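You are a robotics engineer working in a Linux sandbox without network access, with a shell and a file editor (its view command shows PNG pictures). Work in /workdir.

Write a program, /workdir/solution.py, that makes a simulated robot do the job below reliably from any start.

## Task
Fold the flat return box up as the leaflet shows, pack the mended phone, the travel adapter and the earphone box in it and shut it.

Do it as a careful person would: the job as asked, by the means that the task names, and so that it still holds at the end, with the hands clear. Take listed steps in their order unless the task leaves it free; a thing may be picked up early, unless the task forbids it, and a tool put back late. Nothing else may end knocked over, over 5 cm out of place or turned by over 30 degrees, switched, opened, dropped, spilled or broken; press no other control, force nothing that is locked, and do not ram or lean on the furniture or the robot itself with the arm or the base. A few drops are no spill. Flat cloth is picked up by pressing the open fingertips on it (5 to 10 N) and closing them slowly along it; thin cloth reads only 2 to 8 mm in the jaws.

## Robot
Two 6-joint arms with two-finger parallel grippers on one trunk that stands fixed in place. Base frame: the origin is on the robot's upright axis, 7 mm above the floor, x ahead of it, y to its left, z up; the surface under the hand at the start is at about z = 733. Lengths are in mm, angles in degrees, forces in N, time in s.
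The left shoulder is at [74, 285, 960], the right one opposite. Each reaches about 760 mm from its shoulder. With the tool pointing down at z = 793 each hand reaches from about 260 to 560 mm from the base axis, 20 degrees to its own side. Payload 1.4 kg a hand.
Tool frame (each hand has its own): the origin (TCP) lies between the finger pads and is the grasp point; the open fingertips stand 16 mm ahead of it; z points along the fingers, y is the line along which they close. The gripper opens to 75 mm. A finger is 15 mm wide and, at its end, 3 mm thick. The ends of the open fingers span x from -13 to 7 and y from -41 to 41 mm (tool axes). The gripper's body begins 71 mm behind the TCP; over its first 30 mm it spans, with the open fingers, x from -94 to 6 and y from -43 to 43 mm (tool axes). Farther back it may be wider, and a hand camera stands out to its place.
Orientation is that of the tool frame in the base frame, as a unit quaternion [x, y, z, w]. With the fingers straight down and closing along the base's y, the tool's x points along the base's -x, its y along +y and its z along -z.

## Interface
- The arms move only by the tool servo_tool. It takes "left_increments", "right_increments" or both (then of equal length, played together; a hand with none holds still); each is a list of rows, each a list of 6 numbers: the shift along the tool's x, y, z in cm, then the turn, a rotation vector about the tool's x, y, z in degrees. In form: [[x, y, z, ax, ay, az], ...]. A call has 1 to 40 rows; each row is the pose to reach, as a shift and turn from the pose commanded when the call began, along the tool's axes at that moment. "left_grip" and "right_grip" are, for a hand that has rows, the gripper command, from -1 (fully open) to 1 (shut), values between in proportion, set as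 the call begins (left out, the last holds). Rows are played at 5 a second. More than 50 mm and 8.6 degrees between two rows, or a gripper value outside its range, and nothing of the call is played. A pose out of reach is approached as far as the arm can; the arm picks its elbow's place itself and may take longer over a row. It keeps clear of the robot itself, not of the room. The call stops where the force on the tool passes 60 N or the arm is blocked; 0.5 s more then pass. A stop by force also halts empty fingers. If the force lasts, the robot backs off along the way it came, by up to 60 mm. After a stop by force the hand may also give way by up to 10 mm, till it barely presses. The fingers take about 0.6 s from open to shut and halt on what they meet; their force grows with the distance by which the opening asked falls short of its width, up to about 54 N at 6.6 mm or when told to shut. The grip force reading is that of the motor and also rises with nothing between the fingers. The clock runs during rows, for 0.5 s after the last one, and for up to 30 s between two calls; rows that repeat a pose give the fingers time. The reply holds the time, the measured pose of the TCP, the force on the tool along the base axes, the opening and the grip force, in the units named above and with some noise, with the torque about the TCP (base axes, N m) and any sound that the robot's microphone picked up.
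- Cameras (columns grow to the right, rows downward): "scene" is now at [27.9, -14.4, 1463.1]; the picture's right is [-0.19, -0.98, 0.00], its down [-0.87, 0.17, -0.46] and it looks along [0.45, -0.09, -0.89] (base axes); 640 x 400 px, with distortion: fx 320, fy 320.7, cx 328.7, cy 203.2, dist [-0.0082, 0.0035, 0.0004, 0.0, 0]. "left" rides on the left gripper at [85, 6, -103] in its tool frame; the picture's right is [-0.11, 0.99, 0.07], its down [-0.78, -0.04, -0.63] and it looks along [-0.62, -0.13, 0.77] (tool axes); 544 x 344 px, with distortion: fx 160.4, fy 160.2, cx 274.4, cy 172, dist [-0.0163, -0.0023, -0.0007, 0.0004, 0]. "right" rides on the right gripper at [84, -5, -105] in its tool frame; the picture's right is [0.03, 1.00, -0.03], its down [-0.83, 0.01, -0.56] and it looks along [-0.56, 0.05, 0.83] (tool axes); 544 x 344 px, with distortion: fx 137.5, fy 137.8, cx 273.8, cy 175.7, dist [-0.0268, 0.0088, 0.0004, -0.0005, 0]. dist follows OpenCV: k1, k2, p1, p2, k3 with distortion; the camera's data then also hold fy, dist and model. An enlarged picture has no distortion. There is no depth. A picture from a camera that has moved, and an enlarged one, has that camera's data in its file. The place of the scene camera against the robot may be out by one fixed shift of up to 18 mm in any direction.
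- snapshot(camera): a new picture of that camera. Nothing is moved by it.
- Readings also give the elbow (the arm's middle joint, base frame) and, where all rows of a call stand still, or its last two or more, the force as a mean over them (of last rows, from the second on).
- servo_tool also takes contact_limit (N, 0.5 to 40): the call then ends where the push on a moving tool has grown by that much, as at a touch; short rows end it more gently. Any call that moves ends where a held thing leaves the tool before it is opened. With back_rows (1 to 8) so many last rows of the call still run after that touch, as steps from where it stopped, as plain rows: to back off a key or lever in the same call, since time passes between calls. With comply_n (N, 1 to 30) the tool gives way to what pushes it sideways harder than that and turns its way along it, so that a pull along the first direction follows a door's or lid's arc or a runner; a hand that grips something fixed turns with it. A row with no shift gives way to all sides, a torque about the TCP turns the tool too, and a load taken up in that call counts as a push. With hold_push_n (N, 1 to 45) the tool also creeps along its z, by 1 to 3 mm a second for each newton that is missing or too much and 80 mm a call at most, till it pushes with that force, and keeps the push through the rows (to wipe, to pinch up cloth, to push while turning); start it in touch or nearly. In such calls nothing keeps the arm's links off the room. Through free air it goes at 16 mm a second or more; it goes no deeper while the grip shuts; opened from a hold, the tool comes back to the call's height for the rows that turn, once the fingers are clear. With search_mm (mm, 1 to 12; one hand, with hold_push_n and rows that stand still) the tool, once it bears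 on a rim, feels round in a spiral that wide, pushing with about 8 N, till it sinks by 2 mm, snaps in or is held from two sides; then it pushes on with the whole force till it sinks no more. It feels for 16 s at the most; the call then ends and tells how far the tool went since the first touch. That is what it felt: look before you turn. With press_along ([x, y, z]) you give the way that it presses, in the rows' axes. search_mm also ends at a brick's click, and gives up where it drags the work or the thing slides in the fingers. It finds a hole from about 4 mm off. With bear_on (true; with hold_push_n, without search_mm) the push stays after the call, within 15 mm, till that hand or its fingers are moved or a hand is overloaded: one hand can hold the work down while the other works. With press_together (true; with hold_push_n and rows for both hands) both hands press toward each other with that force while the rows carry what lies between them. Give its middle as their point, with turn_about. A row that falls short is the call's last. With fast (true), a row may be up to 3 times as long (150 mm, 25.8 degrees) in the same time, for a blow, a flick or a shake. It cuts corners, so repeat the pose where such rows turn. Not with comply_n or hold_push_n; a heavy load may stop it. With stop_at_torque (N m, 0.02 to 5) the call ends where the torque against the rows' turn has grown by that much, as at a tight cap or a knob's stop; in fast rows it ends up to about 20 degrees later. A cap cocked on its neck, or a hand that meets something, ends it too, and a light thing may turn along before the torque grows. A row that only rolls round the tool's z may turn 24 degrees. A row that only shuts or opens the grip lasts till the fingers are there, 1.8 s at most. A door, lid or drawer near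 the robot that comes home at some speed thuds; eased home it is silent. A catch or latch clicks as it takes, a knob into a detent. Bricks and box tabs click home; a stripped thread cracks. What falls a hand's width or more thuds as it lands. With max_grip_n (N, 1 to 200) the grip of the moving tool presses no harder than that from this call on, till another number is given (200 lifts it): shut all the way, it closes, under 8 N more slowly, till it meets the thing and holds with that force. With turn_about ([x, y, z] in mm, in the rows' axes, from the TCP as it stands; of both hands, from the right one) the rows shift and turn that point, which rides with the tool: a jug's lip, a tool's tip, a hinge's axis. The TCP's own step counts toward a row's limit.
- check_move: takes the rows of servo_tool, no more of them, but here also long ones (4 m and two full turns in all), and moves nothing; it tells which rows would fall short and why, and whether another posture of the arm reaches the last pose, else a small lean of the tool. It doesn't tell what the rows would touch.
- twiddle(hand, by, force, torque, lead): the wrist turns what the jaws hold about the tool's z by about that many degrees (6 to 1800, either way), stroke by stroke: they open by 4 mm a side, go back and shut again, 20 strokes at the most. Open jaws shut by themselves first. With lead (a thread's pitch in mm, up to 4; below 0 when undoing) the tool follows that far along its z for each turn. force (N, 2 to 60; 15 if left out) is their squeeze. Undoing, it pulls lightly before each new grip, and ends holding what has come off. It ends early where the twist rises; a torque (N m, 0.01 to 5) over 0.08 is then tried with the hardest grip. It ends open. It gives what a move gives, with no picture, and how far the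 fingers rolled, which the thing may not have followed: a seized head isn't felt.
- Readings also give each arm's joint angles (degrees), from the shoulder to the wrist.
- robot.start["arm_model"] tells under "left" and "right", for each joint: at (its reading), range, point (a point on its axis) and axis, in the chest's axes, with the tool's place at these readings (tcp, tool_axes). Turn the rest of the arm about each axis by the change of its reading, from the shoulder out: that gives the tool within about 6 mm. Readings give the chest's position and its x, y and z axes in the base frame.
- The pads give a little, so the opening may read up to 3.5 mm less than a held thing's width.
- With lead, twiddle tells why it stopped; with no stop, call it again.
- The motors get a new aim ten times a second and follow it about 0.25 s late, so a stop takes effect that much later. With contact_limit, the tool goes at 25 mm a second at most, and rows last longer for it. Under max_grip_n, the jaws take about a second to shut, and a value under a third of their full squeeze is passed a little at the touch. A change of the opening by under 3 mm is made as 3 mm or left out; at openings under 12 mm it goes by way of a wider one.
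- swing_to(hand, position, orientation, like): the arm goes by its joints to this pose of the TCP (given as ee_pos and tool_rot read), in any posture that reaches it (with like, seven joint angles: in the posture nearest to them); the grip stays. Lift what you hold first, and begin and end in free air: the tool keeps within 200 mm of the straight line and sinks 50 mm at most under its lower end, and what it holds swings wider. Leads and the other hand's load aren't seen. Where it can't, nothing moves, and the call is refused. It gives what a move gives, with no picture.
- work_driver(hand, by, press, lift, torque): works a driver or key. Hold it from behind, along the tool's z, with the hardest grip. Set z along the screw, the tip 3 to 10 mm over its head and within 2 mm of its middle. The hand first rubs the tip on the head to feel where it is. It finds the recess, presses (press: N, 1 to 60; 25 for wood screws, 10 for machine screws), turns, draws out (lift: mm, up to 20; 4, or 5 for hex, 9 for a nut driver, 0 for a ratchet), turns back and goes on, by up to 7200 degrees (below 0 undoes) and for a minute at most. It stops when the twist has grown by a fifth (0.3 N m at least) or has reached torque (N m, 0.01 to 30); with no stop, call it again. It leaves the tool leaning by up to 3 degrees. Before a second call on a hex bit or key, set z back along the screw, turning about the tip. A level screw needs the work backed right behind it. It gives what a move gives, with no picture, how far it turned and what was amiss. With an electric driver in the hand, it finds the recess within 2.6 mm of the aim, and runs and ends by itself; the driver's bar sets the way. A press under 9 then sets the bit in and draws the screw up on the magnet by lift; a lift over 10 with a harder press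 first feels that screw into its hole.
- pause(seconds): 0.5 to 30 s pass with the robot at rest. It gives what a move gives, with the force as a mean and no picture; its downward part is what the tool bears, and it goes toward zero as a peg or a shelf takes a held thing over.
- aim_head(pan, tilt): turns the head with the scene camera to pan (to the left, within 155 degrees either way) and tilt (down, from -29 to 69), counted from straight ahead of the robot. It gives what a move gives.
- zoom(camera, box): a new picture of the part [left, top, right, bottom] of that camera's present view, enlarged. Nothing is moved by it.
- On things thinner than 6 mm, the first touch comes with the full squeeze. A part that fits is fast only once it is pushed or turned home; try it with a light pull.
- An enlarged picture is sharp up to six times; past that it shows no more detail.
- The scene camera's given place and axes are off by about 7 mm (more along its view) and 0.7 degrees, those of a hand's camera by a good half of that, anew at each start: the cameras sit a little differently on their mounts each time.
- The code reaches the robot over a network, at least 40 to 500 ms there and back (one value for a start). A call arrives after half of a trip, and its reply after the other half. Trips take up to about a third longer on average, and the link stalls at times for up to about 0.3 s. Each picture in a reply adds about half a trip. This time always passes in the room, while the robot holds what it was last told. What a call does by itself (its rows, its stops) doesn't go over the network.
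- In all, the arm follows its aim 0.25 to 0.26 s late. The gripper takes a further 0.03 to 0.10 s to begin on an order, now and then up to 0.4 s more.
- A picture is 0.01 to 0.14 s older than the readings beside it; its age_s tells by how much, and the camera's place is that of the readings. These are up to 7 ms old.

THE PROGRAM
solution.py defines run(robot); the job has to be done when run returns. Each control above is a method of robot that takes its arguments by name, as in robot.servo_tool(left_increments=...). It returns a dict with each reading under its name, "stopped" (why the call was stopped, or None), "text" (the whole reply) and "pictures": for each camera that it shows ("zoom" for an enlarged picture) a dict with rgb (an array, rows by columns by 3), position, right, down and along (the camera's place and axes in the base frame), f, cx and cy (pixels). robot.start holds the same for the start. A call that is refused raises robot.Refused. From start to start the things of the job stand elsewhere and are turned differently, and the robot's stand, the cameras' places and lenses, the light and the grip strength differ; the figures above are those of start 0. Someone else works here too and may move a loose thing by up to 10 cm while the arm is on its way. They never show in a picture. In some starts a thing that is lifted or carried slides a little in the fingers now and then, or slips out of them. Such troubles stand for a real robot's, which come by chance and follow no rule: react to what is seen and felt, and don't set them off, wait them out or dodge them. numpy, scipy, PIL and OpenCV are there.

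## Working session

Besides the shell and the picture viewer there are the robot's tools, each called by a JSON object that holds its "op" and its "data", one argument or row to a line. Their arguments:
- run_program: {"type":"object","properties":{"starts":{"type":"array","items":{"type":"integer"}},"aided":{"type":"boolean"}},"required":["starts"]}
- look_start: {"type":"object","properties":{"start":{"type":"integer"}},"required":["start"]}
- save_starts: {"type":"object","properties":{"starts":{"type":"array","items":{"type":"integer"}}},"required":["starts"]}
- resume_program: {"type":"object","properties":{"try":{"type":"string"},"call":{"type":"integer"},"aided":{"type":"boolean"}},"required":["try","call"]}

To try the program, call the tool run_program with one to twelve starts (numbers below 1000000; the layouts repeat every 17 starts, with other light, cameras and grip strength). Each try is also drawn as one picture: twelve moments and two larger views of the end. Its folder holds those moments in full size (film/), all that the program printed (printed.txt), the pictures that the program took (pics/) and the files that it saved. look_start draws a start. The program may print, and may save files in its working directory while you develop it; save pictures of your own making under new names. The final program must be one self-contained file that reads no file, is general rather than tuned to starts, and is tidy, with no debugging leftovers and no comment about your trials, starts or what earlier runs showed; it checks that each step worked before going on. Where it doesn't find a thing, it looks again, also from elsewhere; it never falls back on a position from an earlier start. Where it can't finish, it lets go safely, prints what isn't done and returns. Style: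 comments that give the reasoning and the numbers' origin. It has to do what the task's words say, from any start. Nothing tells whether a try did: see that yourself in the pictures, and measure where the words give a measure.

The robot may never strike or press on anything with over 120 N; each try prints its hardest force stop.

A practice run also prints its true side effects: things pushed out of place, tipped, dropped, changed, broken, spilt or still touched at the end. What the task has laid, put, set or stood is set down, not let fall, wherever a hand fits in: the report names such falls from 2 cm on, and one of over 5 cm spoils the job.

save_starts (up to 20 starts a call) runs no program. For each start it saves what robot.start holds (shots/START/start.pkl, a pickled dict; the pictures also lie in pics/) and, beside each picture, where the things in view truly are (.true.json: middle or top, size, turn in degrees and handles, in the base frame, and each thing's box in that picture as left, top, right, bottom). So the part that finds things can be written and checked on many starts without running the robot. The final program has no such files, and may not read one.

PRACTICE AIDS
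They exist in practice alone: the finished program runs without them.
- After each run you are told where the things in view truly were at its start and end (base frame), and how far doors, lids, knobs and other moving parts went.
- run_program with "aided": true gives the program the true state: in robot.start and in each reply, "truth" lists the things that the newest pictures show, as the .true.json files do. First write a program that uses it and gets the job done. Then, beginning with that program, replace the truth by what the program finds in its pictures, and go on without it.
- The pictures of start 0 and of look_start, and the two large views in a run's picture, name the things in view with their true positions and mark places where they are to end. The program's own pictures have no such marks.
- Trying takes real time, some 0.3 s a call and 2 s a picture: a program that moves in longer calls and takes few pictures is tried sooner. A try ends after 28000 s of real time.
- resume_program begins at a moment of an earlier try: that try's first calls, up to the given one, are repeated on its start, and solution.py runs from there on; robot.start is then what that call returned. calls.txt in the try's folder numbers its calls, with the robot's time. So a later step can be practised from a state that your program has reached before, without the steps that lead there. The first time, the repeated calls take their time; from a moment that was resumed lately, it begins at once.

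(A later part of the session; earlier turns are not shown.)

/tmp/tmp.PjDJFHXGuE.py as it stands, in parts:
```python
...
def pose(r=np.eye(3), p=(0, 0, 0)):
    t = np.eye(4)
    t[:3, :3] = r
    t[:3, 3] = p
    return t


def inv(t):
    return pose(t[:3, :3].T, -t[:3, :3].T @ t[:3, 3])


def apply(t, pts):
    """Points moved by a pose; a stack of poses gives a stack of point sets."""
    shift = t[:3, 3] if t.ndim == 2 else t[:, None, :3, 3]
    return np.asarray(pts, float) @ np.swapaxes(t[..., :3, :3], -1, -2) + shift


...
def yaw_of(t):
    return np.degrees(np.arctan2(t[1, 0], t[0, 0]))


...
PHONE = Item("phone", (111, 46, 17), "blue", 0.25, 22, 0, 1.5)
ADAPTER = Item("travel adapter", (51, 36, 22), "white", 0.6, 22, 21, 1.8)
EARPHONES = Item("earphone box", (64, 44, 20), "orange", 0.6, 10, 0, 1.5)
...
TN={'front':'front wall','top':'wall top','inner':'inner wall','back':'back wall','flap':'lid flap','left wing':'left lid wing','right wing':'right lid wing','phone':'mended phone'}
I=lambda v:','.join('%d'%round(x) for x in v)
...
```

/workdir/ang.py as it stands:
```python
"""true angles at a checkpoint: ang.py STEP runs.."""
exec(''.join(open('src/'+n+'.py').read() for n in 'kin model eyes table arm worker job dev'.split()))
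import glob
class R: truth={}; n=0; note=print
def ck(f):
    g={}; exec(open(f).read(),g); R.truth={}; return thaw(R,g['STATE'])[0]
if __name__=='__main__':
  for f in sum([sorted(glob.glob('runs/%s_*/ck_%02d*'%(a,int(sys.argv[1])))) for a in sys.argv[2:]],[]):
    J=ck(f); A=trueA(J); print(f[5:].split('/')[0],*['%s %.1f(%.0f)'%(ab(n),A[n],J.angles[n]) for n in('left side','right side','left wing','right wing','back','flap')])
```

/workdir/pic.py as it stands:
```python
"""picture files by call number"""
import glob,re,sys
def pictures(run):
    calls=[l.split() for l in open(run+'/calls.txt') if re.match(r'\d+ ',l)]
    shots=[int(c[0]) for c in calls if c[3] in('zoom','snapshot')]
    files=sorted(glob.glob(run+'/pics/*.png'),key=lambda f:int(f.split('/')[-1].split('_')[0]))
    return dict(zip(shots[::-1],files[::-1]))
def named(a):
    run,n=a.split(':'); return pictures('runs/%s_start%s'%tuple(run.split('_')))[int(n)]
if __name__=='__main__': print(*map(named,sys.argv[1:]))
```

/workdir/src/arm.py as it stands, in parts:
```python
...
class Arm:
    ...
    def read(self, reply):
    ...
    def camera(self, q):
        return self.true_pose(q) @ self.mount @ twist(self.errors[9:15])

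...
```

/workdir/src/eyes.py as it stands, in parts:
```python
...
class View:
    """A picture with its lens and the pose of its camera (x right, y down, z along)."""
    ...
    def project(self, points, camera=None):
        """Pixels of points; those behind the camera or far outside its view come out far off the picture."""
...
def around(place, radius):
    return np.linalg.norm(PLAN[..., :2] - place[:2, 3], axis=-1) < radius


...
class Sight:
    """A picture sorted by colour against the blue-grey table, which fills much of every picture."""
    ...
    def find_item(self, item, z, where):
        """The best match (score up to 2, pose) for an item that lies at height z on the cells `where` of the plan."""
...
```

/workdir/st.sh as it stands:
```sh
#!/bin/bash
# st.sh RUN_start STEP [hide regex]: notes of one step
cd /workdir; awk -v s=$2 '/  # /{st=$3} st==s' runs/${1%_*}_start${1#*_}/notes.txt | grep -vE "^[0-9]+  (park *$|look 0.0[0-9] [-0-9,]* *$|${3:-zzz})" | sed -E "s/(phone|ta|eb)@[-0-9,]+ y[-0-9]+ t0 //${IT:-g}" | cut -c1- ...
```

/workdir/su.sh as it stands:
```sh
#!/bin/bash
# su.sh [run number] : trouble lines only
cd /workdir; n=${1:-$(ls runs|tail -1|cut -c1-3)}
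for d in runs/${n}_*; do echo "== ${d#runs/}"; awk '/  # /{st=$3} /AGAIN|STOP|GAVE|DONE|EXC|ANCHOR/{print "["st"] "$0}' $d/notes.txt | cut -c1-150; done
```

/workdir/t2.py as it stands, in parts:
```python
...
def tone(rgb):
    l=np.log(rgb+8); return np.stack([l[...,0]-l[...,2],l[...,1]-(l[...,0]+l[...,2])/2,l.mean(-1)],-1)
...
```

{"op": "run_program", "data": {
  "starts": [52,53,57,58,59,61],
  "aided": true
}}

```text
start 52: the program ran to its end; ended at 896 s after 385 calls; force stops 0; side effects: none; picture: runs/103_start52/film.png
truly, at the start (base frame, mm): flat return box middle [310.0, -123.0, 737.0], turned -98.0 degrees; mended phone middle [352.0, 131.0, 744.0], turned 75.0 degrees; flat return box inside top [312.0, -123.0, 738.0], turned -98.0 degrees; travel adapter middle [547.0, -345.0, 746.0], turned -109.0 degrees; earphone box middle [257.0, -358.0, 746.0], turned -44.0 degrees; flat return box right side middle [293.0, -238.0, 737.0], turned to 0.0 degrees (shut 90.0, open 0.0); flat return box left front ear middle [230.0, 6.0, 737.0], turned to -0.0 degrees (shut 90.0, open 0.0); flat return box left side middle [327.0, -8.0, 737.0], turned to 0.0 degrees (shut 90.0, open 0.0); flat return box right front ear middle [197.0, -224.0, 737.0], turned to -0.0 degrees (shut 90.0, open 0.0); flat return box right back ear middle [388.0, -252.0, 737.0], turned to 0.0 degrees (shut 90.0, open 0.0); flat return box front wall middle [215.0, -109.0, 737.0], turned to -0.0 degrees (shut 90.0, open 0.0); flat return box wall top middle [187.0, -105.0, 737.0], turned to -0.0 degrees (shut 90.0, open 0.0); flat return box left back ear middle [421.0, -22.0, 737.0], turned to 0.0 degrees (shut 90.0, open 0.0); flat return box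 inner wall middle [160.0, -102.0, 737.0], turned to -0.0 degrees (shut 90.0, open 0.0); flat return box back wall middle [405.0, -137.0, 737.0], turned to -0.0 degrees (shut 90.0, open 0.0); flat return box right lid wing middle [483.0, -255.0, 737.0], turned to 0.0 degrees (shut 90.0, open 0.0)
truly, at the end (base frame, mm): flat return box middle [413.0, -8.0, 737.0], turned -91.0 degrees; mended phone middle [449.0, 2.0, 747.0], turned 90.0 degrees; flat return box inside top [414.0, -8.0, 738.0], turned -91.0 degrees; travel adapter middle [547.0, -345.0, 746.0], turned -109.0 degrees; earphone box middle [257.0, -358.0, 746.0], turned -44.0 degrees; green charging lead middle [383.0, 336.0, 737.0]; blue charging lead middle [384.0, 324.0, 739.0]; wide green plug middle [444.0, 429.0, 740.0], turned -63.0 degrees; wide blue plug middle [474.0, 320.0, 740.0], turned -152.0 degrees; narrow blue plug middle [463.0, 223.0, 739.0], turned -134.0 degrees; narrow green plug middle [508.0, 314.0, 739.0], turned -58.0 degrees; flat return box right side middle [412.0, -99.0, 761.0], turned to 91.1 degrees (shut 90.0, open 0.0); charger switch middle [594.0, 448.0, 798.0], slid to 0.0 (shut 0.0, open 14.0); flat return box left side middle [414.0, 83.0, 761.0], turned to 89.8 degrees (shut 90.0, open 0.0); flat return box wall top middle [344.0, -8.0, 786.0], turned to 92.0 degrees (shut 90.0, open 0.0); flat return box front wall middle [341.0, -8.0, 761.0], turned to 89.4 degrees (shut 90.0, open 0.0)
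truly, parts that move: flat return box right side turns from 90 (shut) to 0 (open) degrees: 0 at the start, 0 to 160 on the way, 91.1 at the end; flat return box left front ear turns from 90 (shut) to 0 (open) degrees: -0 at the start, -75.4 to 150.8 on the way, 89.6 at the end; flat return box left side turns from 90 (shut) to 0 (open) degrees: 0 at the start, 0 to 160.1 on the way, 89.8 at the end; flat return box right front ear turns from 90 (shut) to 0 (open) degrees: -0 at the start, -75.3 to 150.6 on the way, 89.6 at the end; flat return box right back ear turns from 90 (shut) to 0 (open) degrees: 0 at the start, -75.3 to 151.1 on the way, 88.1 at the end; flat return box front wall turns from 90 (shut) to 0 (open) degrees: -0 at the start, -0 to 90.6 on the way, 89.4 at the end; flat return box wall top turns from 90 (shut) to 0 (open) degrees: -0 at the start, -0 to 98.2 on the way, 92 at the end; flat return box left back ear turns from 90 (shut) to 0 (open) degrees: 0 at the start, -75.4 to 148.5 on the way, 86.4 at the end

start 53: the program ran to its end; ended at 656 s after 230 calls; force stops 0; side effects: none; picture: runs/103_start53/film.png
truly, at the start (base frame, mm): flat return box middle [473.0, -197.0, 738.0], turned -112.0 degrees; mended phone middle [441.0, 160.0, 746.0], turned -11.0 degrees; flat return box inside top [474.0, -197.0, 740.0], turned -112.0 degrees; travel adapter middle [414.0, -424.0, 747.0], turned -8.0 degrees; earphone box middle [538.0, -420.0, 748.0], turned 22.0 degrees; flat return box right front ear middle [339.0, -269.0, 738.0], turned to -0.0 degrees (shut 90.0, open 0.0); flat return box right side middle [430.0, -305.0, 738.0], turned to 0.0 degrees (shut 90.0, open 0.0); flat return box inner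 wall middle [332.0, -141.0, 738.0], turned to -0.0 degrees (shut 90.0, open 0.0); flat return box left front ear middle [424.0, -53.0, 738.0], turned to -0.0 degrees (shut 90.0, open 0.0); flat return box right back ear middle [519.0, -340.0, 738.0], turned to 0.0 degrees (shut 90.0, open 0.0); flat return box front wall middle [383.0, -161.0, 738.0], turned to -0.0 degrees (shut 90.0, open 0.0); flat return box wall top middle [357.0, -151.0, 738.0], turned to -0.0 degrees (shut 90.0, open 0.0); flat return box back wall middle [562.0, -232.0, 738.0], turned to -0.0 degrees (shut 90.0, open 0.0); flat return box right lid wing middle [611.0, -365.0, 738.0], turned to 0.0 degrees (shut 90.0, open 0.0); flat return box left side middle [515.0, -89.0, 738.0], turned to 0.0 degrees (shut 90.0, open 0.0); blue charging lead middle [446.0, 239.0, 739.0]
truly, at the end (base frame, mm): flat return box middle [548.0, -19.0, 739.0], turned -92.0 degrees; mended phone middle [441.0, 160.0, 746.0], turned -11.0 degrees; flat return box inside top [549.0, -19.0, 740.0], turned -92.0 degrees; travel adapter middle [414.0, -424.0, 747.0], turned -8.0 degrees; earphone box middle [538.0, -420.0, 748.0], turned 22.0 degrees; green charging lead middle [457.0, 357.0, 739.0]; blue charging lead middle [446.0, 239.0, 739.0]; wide green plug middle [540.0, 413.0, 741.0], turned -89.0 degrees; wide blue plug middle [533.0, 247.0, 741.0], turned -125.0 degrees; narrow green plug middle [576.0, 321.0, 741.0], turned -108.0 degrees; flat return box right front ear middle [477.0, -79.0, 763.0], turned to 87.5 degrees (shut 90.0, open 0.0); narrow blue plug middle [561.0, 218.0, 741.0], turned -92.0 degrees; flat return box inner wall middle [396.0, -15.0, 740.0], turned to 0.7 degrees (shut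 90.0, open 0.0); flat return box right side middle [545.0, -110.0, 763.0], turned to 90.8 degrees (shut 90.0, open 0.0); flat return box wall top middle [424.0, -16.0, 739.0], turned to 0.8 degrees (shut 90.0, open 0.0); flat return box left front ear middle [481.0, 45.0, 763.0], turned to 88.9 degrees (shut 90.0, open 0.0)
truly, parts that move: flat return box right front ear turns from 90 (shut) to 0 (open) degrees: -0 at the start, -75.9 to 150.1 on the way, 87.5 at the end; flat return box right side turns from 90 (shut) to 0 (open) degrees: 0 at the start, 0 to 160.2 on the way, 90.8 at the end; flat return box inner wall turns from 90 (shut) to 0 (open) degrees: -0 at the start, -0 to 0.7 on the way, 0.7 at the end; flat return box left front ear turns from 90 (shut) to 0 (open) degrees: -0 at the start, -76.1 to 152.6 on the way, 88.9 at the end; flat return box right back ear turns from 90 (shut) to 0 (open) degrees: 0 at the start, -75.8 to 149.3 on the way, 87.2 at the end; flat return box front wall turns from 90 (shut) to 0 (open) degrees: -0 at the start, -0 to 1.3 on the way, 0.5 at the end; flat return box wall top turns from 90 (shut) to 0 (open) degrees: -0 at the start, -0 to 0.8 on the way, 0.8 at the end; flat return box back wall turns from 90 (shut) to 0 (open) degrees: -0 at the start, -1 to -0 on the way, -0 at the end

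start 57: the program ran to its end; ended at 1436 s after 612 calls; force stops 0; side effects: none; picture: runs/103_start57/film.png
truly, at the start (base frame, mm): flat return box middle [432.0, -137.0, 743.0], turned -69.0 degrees; mended phone middle [506.0, 188.0, 749.0], turned -26.0 degrees; flat return box inside top [433.0, -136.0, 744.0], turned -69.0 degrees; travel adapter middle [682.0, -329.0, 753.0], turned 2.0 degrees; earphone box middle [479.0, -406.0, 752.0], turned 35.0 degrees; flat return box right front ear middle [383.0, -280.0, 743.0], turned to -0.0 degrees (shut 90.0, open 0.0); flat return box left front ear middle [299.0, -64.0, 743.0], turned to -0.0 degrees (shut 90.0, open 0.0); flat return box wall top middle [316.0, -182.0, 743.0], turned to -0.0 degrees (shut 90.0, open 0.0); flat return box front wall middle [342.0, -172.0, 743.0], turned to -0.0 degrees (shut 90.0, open 0.0); flat return box inner wall middle [290.0, -192.0, 743.0], turned to -0.0 degrees (shut 90.0, open 0.0); flat return box left side middle [390.0, -29.0, 743.0], turned to 0.0 degrees (shut 90.0, open 0.0); flat return box right side middle [474.0, -245.0, 743.0], turned to 0.0 degrees (shut 90.0, open 0.0); flat return box left back ear middle [479.0, 6.0, 743.0], turned to 0.0 degrees (shut 90.0, open 0.0); flat return box right back ear middle [563.0, -211.0, 743.0], turned to 0.0 degrees (shut 90.0, open 0.0); flat return box back wall middle [522.0, -102.0, 743.0], turned to -0.0 degrees (shut 90.0, open 0.0); flat return box left lid wing middle [571.0, 30.0, 743.0], turned to 0.0 degrees (shut 90.0, open 0.0)
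truly, at the end (base frame, mm): flat return box middle [413.0, 79.0, 743.0], turned -114.0 degrees; mended phone middle [449.0, 71.0, 752.0], turned -114.0 degrees; flat return box inside top [415.0, 78.0, 744.0], turned -114.0 degrees; travel adapter middle [413.0, 131.0, 756.0], turned 65.0 degrees; earphone box middle [375.0, 41.0, 755.0], turned 64.0 degrees; blue charging lead middle [388.0, 312.0, 745.0]; green charging lead middle [441.0, 387.0, 743.0]; wide blue plug middle [485.0, 333.0, 746.0], turned -92.0 degrees; flat return box wall top middle [350.0, 107.0, 792.0], turned to 92.2 degrees (shut 90.0, open 0.0); narrow blue plug middle [498.0, 301.0, 745.0], turned -78.0 degrees; flat return box front wall middle [347.0, 108.0, 767.0], turned to 89.4 degrees (shut 90.0, open 0.0); flat return box inner wall middle [354.0, 105.0, 767.0], turned to 86.9 degrees (shut 90.0, open 0.0); flat return box left side middle [450.0, 162.0, 767.0], turned to 91.6 degrees (shut 90.0, open 0.0); wide green plug middle [495.0, 477.0, 746.0], turned -58.0 degrees; flat return box right front ear middle [325.0, 50.0, 767.0], turned to 89.6 degrees (shut 90.0, open 0.0); flat return box left lid wing middle [509.0, 130.0, 844.0], turned to 95.0 degrees (shut 90.0, open 0.0)
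truly, parts that move: flat return box right front ear turns from 90 (shut) to 0 (open) degrees: -0 at the start, -75.2 to 150.6 on the way, 89.6 at the end; flat return box left front ear turns from 90 (shut) to 0 (open) degrees: -0 at the start, -77.5 to 156.9 on the way, 89.6 at the end; flat return box wall top turns from 90 (shut) to 0 (open) degrees: -0 at the start, -0 to 98.6 on the way, 92.2 at the end; flat return box front wall turns from 90 (shut) to 0 (open) degrees: -0 at the start, -0 to 90.6 on the way, 89.4 at the end; flat return box inner wall turns from 90 (shut) to 0 (open) degrees: -0 at the start, -0 to 109.3 on the way, 86.9 at the end; flat return box left side turns from 90 (shut) to 0 (open) degrees: 0 at the start, 0 to 160.6 on the way, 91.6 at the end; flat return box right side turns from 90 (shut) to 0 (open) degrees: 0 at the start, 0 to 160 on the way, 89.9 at the end; flat return box left back ear turns from 90 (shut) to 0 (open) degrees: 0 at the start, -77.4 to 153.3 on the way, 89.4 at the end

start 58: the program ran to its end; ended at 1006 s after 443 calls; force stops 0; side effects: none; picture: runs/103_start58/film.png
truly, at the start (base frame, mm): flat return box middle [437.0, 18.0, 733.0], turned -103.0 degrees; mended phone middle [503.0, 202.0, 740.0], turned 167.0 degrees; flat return box inside top [439.0, 18.0, 734.0], turned -103.0 degrees; travel adapter middle [687.0, -179.0, 742.0], turned -153.0 degrees; earphone box middle [605.0, -236.0, 741.0], turned -75.0 degrees; flat return box inner wall middle [290.0, 53.0, 733.0], turned to -0.0 degrees (shut 90.0, open 0.0); flat return box wall top middle [316.0, 47.0, 733.0], turned to -0.0 degrees (shut 90.0, open 0.0); flat return box front wall middle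 [343.0, 40.0, 733.0], turned to -0.0 degrees (shut 90.0, open 0.0); flat return box left front ear middle [369.0, 153.0, 733.0], turned to -0.0 degrees (shut 90.0, open 0.0); flat return box left side middle [464.0, 131.0, 733.0], turned to 0.0 degrees (shut 90.0, open 0.0); flat return box right front ear middle [316.0, -73.0, 733.0], turned to -0.0 degrees (shut 90.0, open 0.0); flat return box right side middle [411.0, -95.0, 733.0], turned to 0.0 degrees (shut 90.0, open 0.0); flat return box left back ear middle [557.0, 109.0, 733.0], turned to 0.0 degrees (shut 90.0, open 0.0); flat return box back wall middle [531.0, -4.0, 733.0], turned to -0.0 degrees (shut 90.0, open 0.0); blue charging lead middle [435.0, 321.0, 734.0]; flat return box right back ear middle [504.0, -117.0, 733.0], turned to 0.0 degrees (shut 90.0, open 0.0)
truly, at the end (base frame, mm): flat return box middle [427.0, 87.0, 733.0], turned -91.0 degrees; mended phone middle [463.0, 93.0, 743.0], turned 90.0 degrees; flat return box inside top [429.0, 87.0, 734.0], turned -91.0 degrees; travel adapter middle [407.0, 121.0, 745.0], turned -89.0 degrees; earphone box middle [405.0, 43.0, 744.0], turned 88.0 degrees; green charging lead middle [430.0, 409.0, 734.0]; blue charging lead middle [435.0, 321.0, 734.0]; flat return box left side middle [428.0, 179.0, 757.0], turned to 89.6 degrees (shut 90.0, open 0.0); wide blue plug middle [524.0, 399.0, 736.0], turned -72.0 degrees; wide green plug middle [518.0, 489.0, 736.0], turned -80.0 degrees; flat return box wall top middle [358.0, 88.0, 782.0], turned to 92.6 degrees (shut 90.0, open 0.0); narrow green plug middle [541.0, 365.0, 735.0], turned -68.0 degrees; flat return box front wall middle [355.0, 88.0, 757.0], turned to 89.4 degrees (shut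 90.0, open 0.0); flat return box inner wall middle [362.0, 88.0, 757.0], turned to 86.6 degrees (shut 90.0, open 0.0); narrow blue plug middle [549.0, 281.0, 735.0], turned -90.0 degrees; flat return box left back ear middle [497.0, 150.0, 757.0], turned to 87.2 degrees (shut 90.0, open 0.0)
truly, parts that move: flat return box inner wall turns from 90 (shut) to 0 (open) degrees: -0 at the start, -0 to 106.3 on the way, 86.6 at the end; flat return box wall top turns from 90 (shut) to 0 (open) degrees: -0 at the start, -0 to 98.3 on the way, 92.6 at the end; flat return box front wall turns from 90 (shut) to 0 (open) degrees: -0 at the start, -0 to 90.6 on the way, 89.4 at the end; flat return box left front ear turns from 90 (shut) to 0 (open) degrees: -0 at the start, -74.3 to 150.1 on the way, 89.6 at the end; flat return box left side turns from 90 (shut) to 0 (open) degrees: 0 at the start, 0 to 159.8 on the way, 89.6 at the end; flat return box right front ear turns from 90 (shut) to 0 (open) degrees: -0 at the start, -75.6 to 151.1 on the way, 89.6 at the end; flat return box right side turns from 90 (shut) to 0 (open) degrees: 0 at the start, 0 to 160.1 on the way, 91.3 at the end; flat return box left back ear turns from 90 (shut) to 0 (open) degrees: 0 at the start, -74.2 to 149.5 on the way, 87.2 at the end

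start 59: the program ran to its end; ended at 1205 s after 515 calls; force stops 0; side effects: none; picture: runs/103_start59/film.png
truly, at the start (base frame, mm): flat return box middle [481.0, -49.0, 745.0], turned -111.0 degrees; mended phone middle [455.0, 188.0, 753.0], turned -151.0 degrees; flat return box inside top [482.0, -50.0, 747.0], turned -111.0 degrees; travel adapter middle [500.0, -334.0, 755.0], turned 76.0 degrees; earphone box middle [405.0, -290.0, 754.0], turned 10.0 degrees; flat return box inner wall middle [340.0, 6.0, 745.0], turned to -0.0 degrees (shut 90.0, open 0.0); flat return box wall top middle [365.0, -4.0, 745.0], turned to -0.0 degrees (shut 90.0, open 0.0); flat return box front wall middle [391.0, -14.0, 745.0], turned to -0.0 degrees (shut 90.0, open 0.0); flat return box right front ear middle [348.0, -122.0, 745.0], turned to -0.0 degrees (shut 90.0, open 0.0); flat return box left front ear middle [432.0, 94.0, 745.0], turned to -0.0 degrees (shut 90.0, open 0.0); flat return box right side middle [439.0, -157.0, 745.0], turned to 0.0 degrees (shut 90.0, open 0.0); flat return box right back ear middle [528.0, -192.0, 745.0], turned to 0.0 degrees (shut 90.0, open 0.0); flat return box left side middle [523.0, 59.0, 745.0], turned to 0.0 degrees (shut 90.0, open 0.0); blue charging lead middle [381.0, 326.0, 746.0]; narrow blue plug middle [455.0, 303.0, 748.0], turned -72.0 degrees; flat return box back wall middle [571.0, -84.0, 745.0], turned to -0.0 degrees (shut 90.0, open 0.0)
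truly, at the end (base frame, mm): flat return box middle [398.0, -32.0, 745.0], turned -86.0 degrees; mended phone middle [429.0, -17.0, 756.0], turned 94.0 degrees; flat return box inside top [400.0, -32.0, 747.0], turned -86.0 degrees; travel adapter middle [370.0, -1.0, 758.0], turned -85.0 degrees; earphone box middle [380.0, -77.0, 757.0], turned 96.0 degrees; green charging lead middle [346.0, 399.0, 746.0]; blue charging lead middle [381.0, 326.0, 746.0]; wide green plug middle [436.0, 457.0, 748.0], turned -67.0 degrees; narrow green plug middle [450.0, 420.0, 748.0], turned -64.0 degrees; narrow blue plug middle [455.0, 303.0, 748.0], turned -72.0 degrees; wide blue plug middle [507.0, 340.0, 748.0], turned -93.0 degrees; flat return box right side middle [405.0, -123.0, 770.0], turned to 89.8 degrees (shut 90.0, open 0.0); flat return box right lid wing middle [469.0, -112.0, 846.0], turned to 94.3 degrees (shut 90.0, open 0.0); flat return box wall top middle [330.0, -37.0, 794.0], turned to 89.1 degrees (shut 90.0, open 0.0); flat return box front wall middle [326.0, -37.0, 770.0], turned to 89.4 degrees (shut 90.0, open 0.0); flat return box inner wall middle [333.0, -37.0, 770.0], turned to 90.1 degrees (shut 90.0, open 0.0)
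truly, parts that move: flat return box inner wall turns from 90 (shut) to 0 (open) degrees: -0 at the start, -0 to 106.2 on the way, 90.1 at the end; flat return box wall top turns from 90 (shut) to 0 (open) degrees: -0 at the start, -0 to 98.3 on the way, 89.1 at the end; flat return box front wall turns from 90 (shut) to 0 (open) degrees: -0 at the start, -0 to 90.6 on the way, 89.4 at the end; flat return box right front ear turns from 90 (shut) to 0 (open) degrees: -0 at the start, -76 to 151.1 on the way, 89.6 at the end; flat return box left front ear turns from 90 (shut) to 0 (open) degrees: -0 at the start, -76.3 to 147.9 on the way, 89.6 at the end; flat return box right side turns from 90 (shut) to 0 (open) degrees: 0 at the start, 0 to 160.2 on the way, 89.8 at the end; flat return box right back ear turns from 90 (shut) to 0 (open) degrees: 0 at the start, -76 to 148.6 on the way, 87 at the end; flat return box left side turns from 90 (shut) to 0 (open) degrees: 0 at the start, 0 to 160.3 on the way, 90.4 at the end

start 61: the program ran to its end; ended at 1059 s after 454 calls; force stops 0; side effects: none; picture: runs/103_start61/film.png
truly, at the start (base frame, mm): flat return box middle [434.0, -66.0, 748.0], turned 84.0 degrees; mended phone middle [362.0, 169.0, 755.0], turned 157.0 degrees; flat return box inside top [432.0, -66.0, 750.0], turned 84.0 degrees; travel adapter middle [319.0, -244.0, 757.0], turned -5.0 degrees; earphone box middle [388.0, -363.0, 757.0], turned 171.0 degrees; flat return box right lid wing middle [257.0, 60.0, 748.0], turned to 0.0 degrees (shut 90.0, open 0.0); flat return box right back ear middle [352.0, 60.0, 748.0], turned to 0.0 degrees (shut 90.0, open 0.0); flat return box lid middle [248.0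, -45.0, 748.0], turned to -0.0 degrees (shut 90.0, open 0.0); flat return box back wall middle [338.0, -55.0, 748.0], turned to -0.0 degrees (shut 90.0, open 0.0); flat return box lid flap middle [162.0, -36.0, 748.0], turned to -0.0 degrees (shut 90.0, open 0.0); flat return box right side middle [447.0, 50.0, 748.0], turned to 0.0 degrees (shut 90.0, open 0.0); flat return box left back ear middle [326.0, -171.0, 748.0], turned to 0.0 degrees (shut 90.0, open 0.0); flat return box left lid wing middle [233.0, -150.0, 748.0], turned to 0.0 degrees (shut 90.0, open 0.0); narrow blue plug middle [418.0, 206.0, 750.0], turned -115.0 degrees; flat return box left side middle [421.0, -181.0, 748.0], turned to 0.0 degrees (shut 90.0, open 0.0); blue charging lead middle [318.0, 275.0, 749.0]
truly, at the end (base frame, mm): flat return box middle [410.0, -14.0, 748.0], turned -90.0 degrees; mended phone middle [448.0, -4.0, 758.0], turned 90.0 degrees; flat return box inside top [412.0, -14.0, 750.0], turned -90.0 degrees; travel adapter middle [389.0, -341.0, 757.0], turned 0.0 degrees; earphone box middle [389.0, -380.0, 757.0], turned -180.0 degrees; blue charging lead middle [318.0, 275.0, 749.0]; green charging lead middle [324.0, 472.0, 749.0]; narrow green plug middle [391.0, 408.0, 750.0], turned -139.0 degrees; wide blue plug middle [417.0, 337.0, 751.0], turned -63.0 degrees; wide green plug middle [440.0, 447.0, 751.0], turned -110.0 degrees; narrow blue plug middle [418.0, 206.0, 750.0], turned -115.0 degrees; flat return box right side middle [410.0, -104.0, 773.0], turned to 91.6 degrees (shut 90.0, open 0.0); flat return box left side middle [410.0, 77.0, 773.0], turned to 91.4 degrees (shut 90.0, open 0.0); charger switch middle [585.0, 470.0, 809.0], slid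 to 0.0 (shut 0.0, open 14.0); flat return box wall top middle [342.0, -13.0, 797.0], turned to 91.6 degrees (shut 90.0, open 0.0); flat return box front wall middle [338.0, -13.0, 773.0], turned to 89.4 degrees (shut 90.0, open 0.0)
truly, parts that move: flat return box right lid wing turns from 90 (shut) to 0 (open) degrees: 0 at the start, 0 to 169.2 on the way, 98.3 at the end; flat return box right back ear turns from 90 (shut) to 0 (open) degrees: 0 at the start, -75.9 to 148.7 on the way, 88 at the end; flat return box lid turns from 90 (shut) to 0 (open) degrees: -0 at the start, -1.6 to 6.8 on the way, 0.2 at the end; flat return box back wall turns from 90 (shut) to 0 (open) degrees: -0 at the start, -0.1 to 87.5 on the way, 40.7 at the end; flat return box lid flap turns from 90 (shut) to 0 (open) degrees: -0 at the start, -0 to 107.5 on the way, 58.2 at the end; flat return box right side turns from 90 (shut) to 0 (open) degrees: 0 at the start, 0 to 160.2 on the way, 91.6 at the end; flat return box left back ear turns from 90 (shut) to 0 (open) degrees: 0 at the start, -76.8 to 151.1 on the way, 89 at the end; flat return box left lid wing turns from 90 (shut) to 0 (open) degrees: 0 at the start, 0 to 166 on the way, 96.5 at the end
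```

```bash
cd /workdir && ./su.sh
```

```text
== 103_start52
[14] 346 AGAIN pack the travel adapter is no longer where it was seen
[14] 370 AGAIN pack the travel adapter is no longer where it was seen
[14] 384 AGAIN pack the travel adapter is no longer where it was seen
[14] 384 GAVE UP 14 packing the travel adapter
== 103_start53
[6] 144 AGAIN ear_in it did not hold
[7] 172 STOP stopped in row 3 (right hand): the arm was blocked (hand on something outside); the commanded pose is now the measured one []
[7] 181 AGAIN front_up a move was cut short: stopped in row 3 (right hand): the arm was blocked (hand on something outside); the commanded pose is now
[7] 191 STOP stopped in row 3 (right hand): the arm was blocked (hand on something outside); the commanded pose is now the measured one []
[7] 200 AGAIN front_up a move was cut short: stopped in row 3 (right hand): the arm was blocked (hand on something outside); the commanded pose is now
[7] 220 STOP stopped in row 3 (right hand): the arm was blocked (hand on something outside); the commanded pose is now the measured one []
[7] 229 AGAIN front_up a move was cut short: stopped in row 3 (right hand): the arm was blocked (hand on something outside); the commanded pose is now
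[7] 229 GAVE UP 7 rolling the front wall over
== 103_start57
[5] 134 AGAIN ear_in it did not hold
[16] 486 AGAIN shut the flap has not gone in
[16] 557 AGAIN shut the flap has not gone in
[16] 611 AGAIN shut the box does not look as it should
[16] 611 GAVE UP 16 shutting the lid
== 103_start58
[15] 402 AGAIN pack it did not hold
[15] 417 AGAIN pack the earphone box is not to be seen
[15] 442 AGAIN pack the earphone box is not to be seen
[15] 442 GAVE UP 15 packing the earphone box
== 103_start59
[16] 450 AGAIN shut the flap has not gone in
[16] 482 AGAIN shut the lid has not followed the finger
[16] 514 AGAIN shut the lid has not followed the finger
[16] 514 GAVE UP 16 shutting the lid
== 103_start61
[6] 169 AGAIN ear_in it did not hold
[6] 178 AGAIN ear_in it did not hold
[14] 415 AGAIN pack the travel adapter is not to be seen
[14] 439 AGAIN pack the travel adapter is no longer where it was seen
[14] 453 AGAIN pack the travel adapter is no longer where it was seen
[14] 453 GAVE UP 14 packing the travel adapter
```

```bash
cd /workdir && ./st.sh 103_52 14 "AT|AGAIN" | head -9; ./st.sh 103_61 14 "AT|AGAIN" | head -12; IT=9 ./st.sh 103_58 15 "AT|AGAIN|carry" | head -14
```

```text
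333  # 14 pack 430,-85,-1
337  scene ta 1.97 4,7,-75
338  closer ta 1.96 2,7,-75
340  hand ta 1.98 9,-2,0
340 AT pack:1597 pick:1578
346 AGAIN pack the travel adapter is no longer where it was seen
350  pinch r -1,-89,29 F 0,-1,2 w3 
351  brought r -4,-91,29 F -1,-2,4 w3 
356  look 0.01 0,-1,0 ls 90/90 rs 91/91
401  # 14 pack 429,-31,0
405  scene ta 1.77 11,-3,80
411 AT pack:1597 find:1543
415 AGAIN pack the travel adapter is not to be seen
419  pinch r -1,-92,25 F 0,0,0 w2 
420  brought r -2,-92,25 F 0,0,1 w2 BOX 0,-3,0 
424  park BOX 0,-3,0 
425  look 0.01 0,0,0 ls 91/91 rs 92/92
427  in box ta 0.89 33,320,-5
430  scene ta 1.77 11,-4,88
431  closer ta 1.78 7,2,-2
433  hand ta 1.79 8,-5,-89
377  # 15 pack 419,-9,-1
381  scene eb 2.00 1,-1,2
382  closer eb 2.00 -2,2,1
384  hand eb 1.81 -1,4,1
386  at item r 184,-232,7 F 0,0,1 w62 
387  grip r 182,-232,4 F -3,0,2 w41 eb@180,-230,10 y-74 t0 
394  low r -21,-38,20 F 0,1,1 w41 eb@-20,-44,24 y90 t6 
396  down r -21,-39,10 F -1,0,3 w41 eb@-21,-45,14 y90 t6 
398  out r -22,-40,78 F 0,-1,-2 w48 eb@-22,-45,12 y89 t0 
402  in box eb 0.99 0,1,1
402 AGAIN pack it did not hold
404  in box eb 0.99 0,1,1
407  scene eb 0.62 -418,-198,-65
413 AT pack:1597 find:1543
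```

```bash
cd /workdir && cat > it.py <<'E'
"""it.py run:call:item ... picture, classes, and the fit"""
from ang import *
from pic import pictures
import json
def load(f):
    d=json.load(open(f[:-4]+'.json')); d['rgb']=cv2.imread(f)[...,::-1]; return View(d)
IT=dict(ph=PHONE,phone=PHONE,ta=ADAPTER,eb=EARPHONES)
def sight(run,n,J=None,L=None):
    J=J or ck(glob.glob(run+'/ck_13*')[0]); f=pictures(run)[n]; v=load(f); cam=f[:-4].split('_')[-1]; L=L or pickle.load(open(run+'/log.pkl','rb'))
    if cam in('zoom','scene'): v.pose=v.given@J.scene_error; cam='scene'
    else:
        a=getattr(J.rig,cam); a.read([r for _,_,r,m in L if m<=n and 'left_ee_pos' in r][-1]); v.pose=a.camera(a.q)
    T={t['name']:t for r in L if r[3]<=n for t in r[2].get('truth') or []}
    return J,Sight(v,*J.palettes[cam]),T
if __name__=='__main__':
  ims=[]
  for a in sys.argv[1:]:
    run,n,it=a.split(':'); run='runs/%s_start%s'%tuple(run.split('_')); it=IT[it]; J,s,T=sight(run,int(n)); t=T[TN.get(it.name,it.name)]; c=apply(J.W,t['centre'])
    m,p=s.find_item(it,J.box[2,3],around(pose(p=c),30)); print(a,'%.2f'%m,I(apply(inv(p),c)[:2]),round((yaw_of(p)-t['yaw']+90)%180-90))
    im=np.ascontiguousarray(np.uint8(s.view.rgb[...,::-1])); cl=np.uint8(255*np.dstack([s.table,s.card,s.colour[it.colour]])); l,w,h=it.size
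    cv2.polylines(im,[np.int32(s.view.project(apply(p,[(l/2,w/2,h),(l/2,-w/2,h),(-l/2,-w/2,h),(-l/2,w/2,h)])))],True,(0,0,255),1)
    px=s.view.project(c+70*np.r_[np.eye(3),-np.eye(3)]); r=int(np.ptp(px,axis=0).max()); u=tuple(map(float,s.view.project(c)))
    ims.append(np.vstack([cv2.resize(cv2.getRectSubPix(x,(r,r),u),(250,250),interpolation=cv2.INTER_CUBIC) for x in(im,cl)]))
  cv2.imwrite('pics/a.png',np.hstack(ims))
E
python3 it.py 103_52:338:ta 103_52:340:ta 103_61:431:ta 103_61:433:ta 103_58:402:eb
```

```text
103_52:338:ta 1.96 2,7 -75
103_52:340:ta 1.98 9,-2 0
103_61:431:ta 1.78 10,-4 90
103_61:433:ta 1.79 8,-5 -89
103_58:402:eb 0.98 -9,-11 -88
```

View /workdir/pics/a.png

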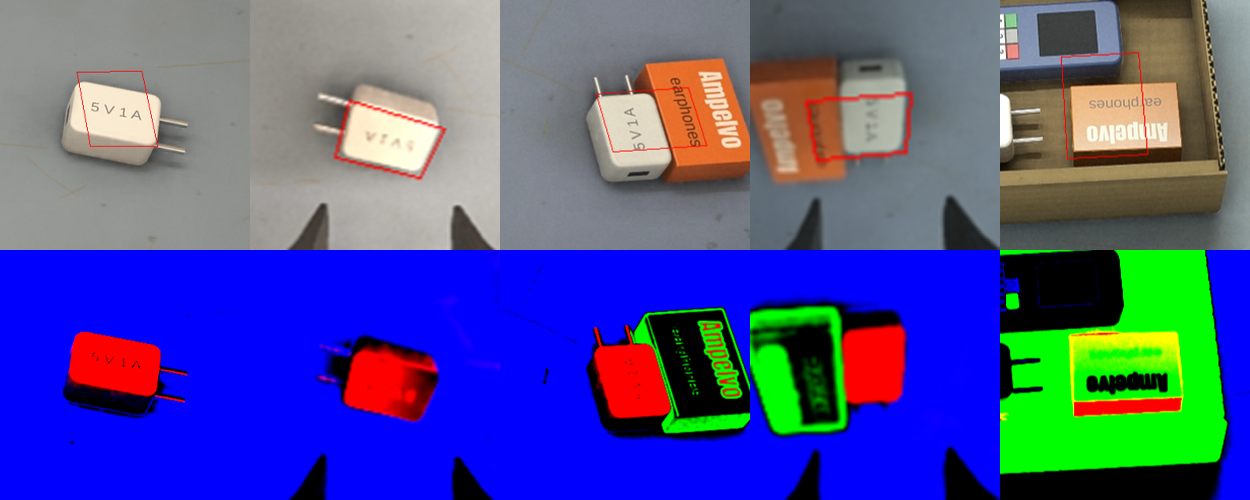

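```bash
cd /workdir && cat > f.py <<'E'
from it import *
J,s,T=sight('runs/103_start58',402)
print(J.palettes['scene']); c=apply(J.W,T['earphone box']['centre']); u=s.view.project(c).astype(int)
print('blue share',(s.colour['blue']>.5).mean(),'on eb',s.colour['blue'][u[1]-40:u[1]+40,u[0]-50:u[0]+50].mean(), 'warmth min',np.percentile(s.tone[u[1]-30:u[1]+30,u[0]-40:u[0]+40,0],[1,10,50]))
cv2.imwrite('pics/a.png',cv2.resize(np.hstack([np.uint8(s.view.rgb[...,::-1]),np.uint8(255*np.dstack([s.colour['blue'],s.table*.5,s.colour['orange']]))]),None,fx=.6,fy=.6))
E
python3 f.py; ./st.sh 103_57 16 | head -42 | cut -c1-110 | awk '!/ in l/ || ++k%3==0'; ./st.sh 103_59 16 | head -40 | cut -c1-110| awk '!/ in l/ || ++k%3==0'
```

```text
(array([-0.10804211,  0.04095085,  5.200195  ], dtype=float32), np.float32(0.5583175), np.float32(0.20690067))
blue share 0.023323362720403022 on eb 0.0 warmth min [0.16250592 0.20498462 0.52836323]
424  # 16 shut 417,-3,0
427 LOOK! 0.01 0,0,0 rock 0/0 back 35/42 lid 10/0 flap 55/58
430  stop r -84,-4,-1 F -4,-4,16 
431  astride l 187,9,106 F 0,0,1 w72 
432  swing l -47,10,121 F 0,0,2 w72 back=90 lid=57 
436  look 0.01 0,0,0 back 91/90 lid 60/60 flap 60/54
440  stop r 97,-12,3 F 1,0,14 lid=60 flap=54 rbe=90 
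443  tuck -54,10,110 l -49,7,111 F 0,-1,1 w72 back=86 flap=61 BOX -17,7,0 
446  tuck -40,10,96 l -42,10,95 F 0,-1,2 w72 back=89 lid=64 flap=64 BOX -13,7,0 
449  tuck -31,10,88 l -24,7,90 F 0,0,0 w57 lid=76 flap=58 BOX 10,18,-1 
450  tuck -25,10,87 l -24,8,88 F -1,1,2 w46 flap=64 BOX 10,18,-1 
452  look 0.04 1,0,1 back 90/87 lid 76/77 flap 66/65
453  tuck -23,10,86 l -21,9,86 F -7,3,2 w47 flap=77 BOX 12,11,-10 
455 LOOK! 0.02 0,0,2 back 89/87 lid 76/77 flap 86/77
458  tuck -20,10,84 l -24,7,85 F -11,1,4 w47 back=87 BOX 8,8,-9 
460 LOOK! 0.01 0,0,1 back 87/87 lid 78/77 flap 107/76
463  in l -32,-3,85 F -8,-1,7 w47 
466  in l -32,-3,85 F -7,-1,9 w47 
469  in l -33,-3,84 F -8,-1,9 w47 
472  in l -33,-3,84 F -7,0,14 w47 
475  in l -34,-2,83 F -7,-1,18 w47 
478  in l -38,0,76 F -6,0,18 w47 
478 AT shut:1429 tuck:1518
483  park back=54 lid=47 flap=58 rbe=88 BOX -32,4,-10 
484 LOOK! 0.25 11,0,2 rock 0/0 back 68/54 lid 28/47 flap 64/58
485  look 0.01 0,-1,0 rock 1/0 back 57/54 lid 38/47 flap 58/58
486 AGAIN shut the flap has not gone in
490  pinch l -44,89,28 F -1,1,1 w2 back=50 lid=45 
491  brought l -45,89,29 F 1,0,1 w3 
496  look 0.01 0,0,0 ls 92/92 rs 90/90
398  # 16 shut 418,-42,0
401  look 0.01 0,0,0 rock 1/0 back 37/41 lid 7/0 flap 55/58
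404  stop r -81,-5,0 F -4,-1,15 
405  astride l 187,10,105 F 1,0,1 w72 
406  swing l -47,10,120 F 0,2,3 w72 back=90 lid=57 
410  look 0.01 0,-1,0 back 91/90 lid 60/60 flap 56/55
414  stop r 95,-9,1 F 0,-1,14 lid=60 flap=55 lbe=90 rbe=90 
416  tuck -54,10,110 l -53,9,108 F 1,0,0 w72 BOX -14,5,1 
419  tuck -40,10,96 l -40,9,96 F 0,1,1 w72 back=88 lid=64 flap=66 BOX -9,5,1 
422  tuck -31,10,89 l -25,7,89 F 1,0,0 w57 lid=74 flap=60 BOX 12,11,1 
423  tuck -25,9,87 l -25,8,86 F -2,-1,2 w46 lid=76 flap=63 BOX 12,11,1 
425  look 0.01 0,0,-1 back 88/88 lid 76/76 flap 65/63
427  tuck -23,10,86 l -26,10,84 F -7,2,2 w47 flap=74 BOX 7,7,-6 
429 LOOK! 0.01 0,0,0 back 87/88 lid 79/77 flap 121/74
432  in l -36,4,74 F -5,2,3 w46 lid=82 flap=60 BOX 3,3,-2 
435  in l -27,0,76 F -4,1,3 w46 BOX 8,10,-8 
438  in l -27,3,74 F -4,1,3 w46 flap=44 BOX 8,10,-8 
442  look 0.01 0,-1,0 back 88/87 lid 90/89 flap 25/27
442 AT shut:1429 tuck:1518
447  park back=52 lid=53 flap=33 lbe=87 rbe=88 BOX -40,-4,-5 
448 LOOK! 0.25 20,1,0 rock 0/0 back 68/52 lid 44/53 flap 25/33
449  look 0.01 0,0,0 rock 1/0 back 56/52 lid 49/53 flap 31/33
450 AGAIN shut the flap has not gone in
454  pinch l -42,92,30 F 0,1,2 w2 
455  brought l -45,93,29 F -1,0,0 w2 BOX -4,2,-1 
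459  park BOX -4,2,-1 
460  look 0.20 1,0,0 ls 92/90 rs 90/90
461  look 0.13 2,0,0 ls 93/90 rs 90/90
462  look 0.01 0,0,0 back 55/52 lid 47/54 flap 31/33 ls 94/90 rs 89/90
465 LOOK! 0.01 -2,1,0 rock 2/0 back 52/50 lid 50/52 flap 62/33
468  stop r -82,-4,0 F -2,-2,13 
469  astride l 56,8,152 F -1,0,1 w72 flap=36 BOX 2,-4,-1 
```

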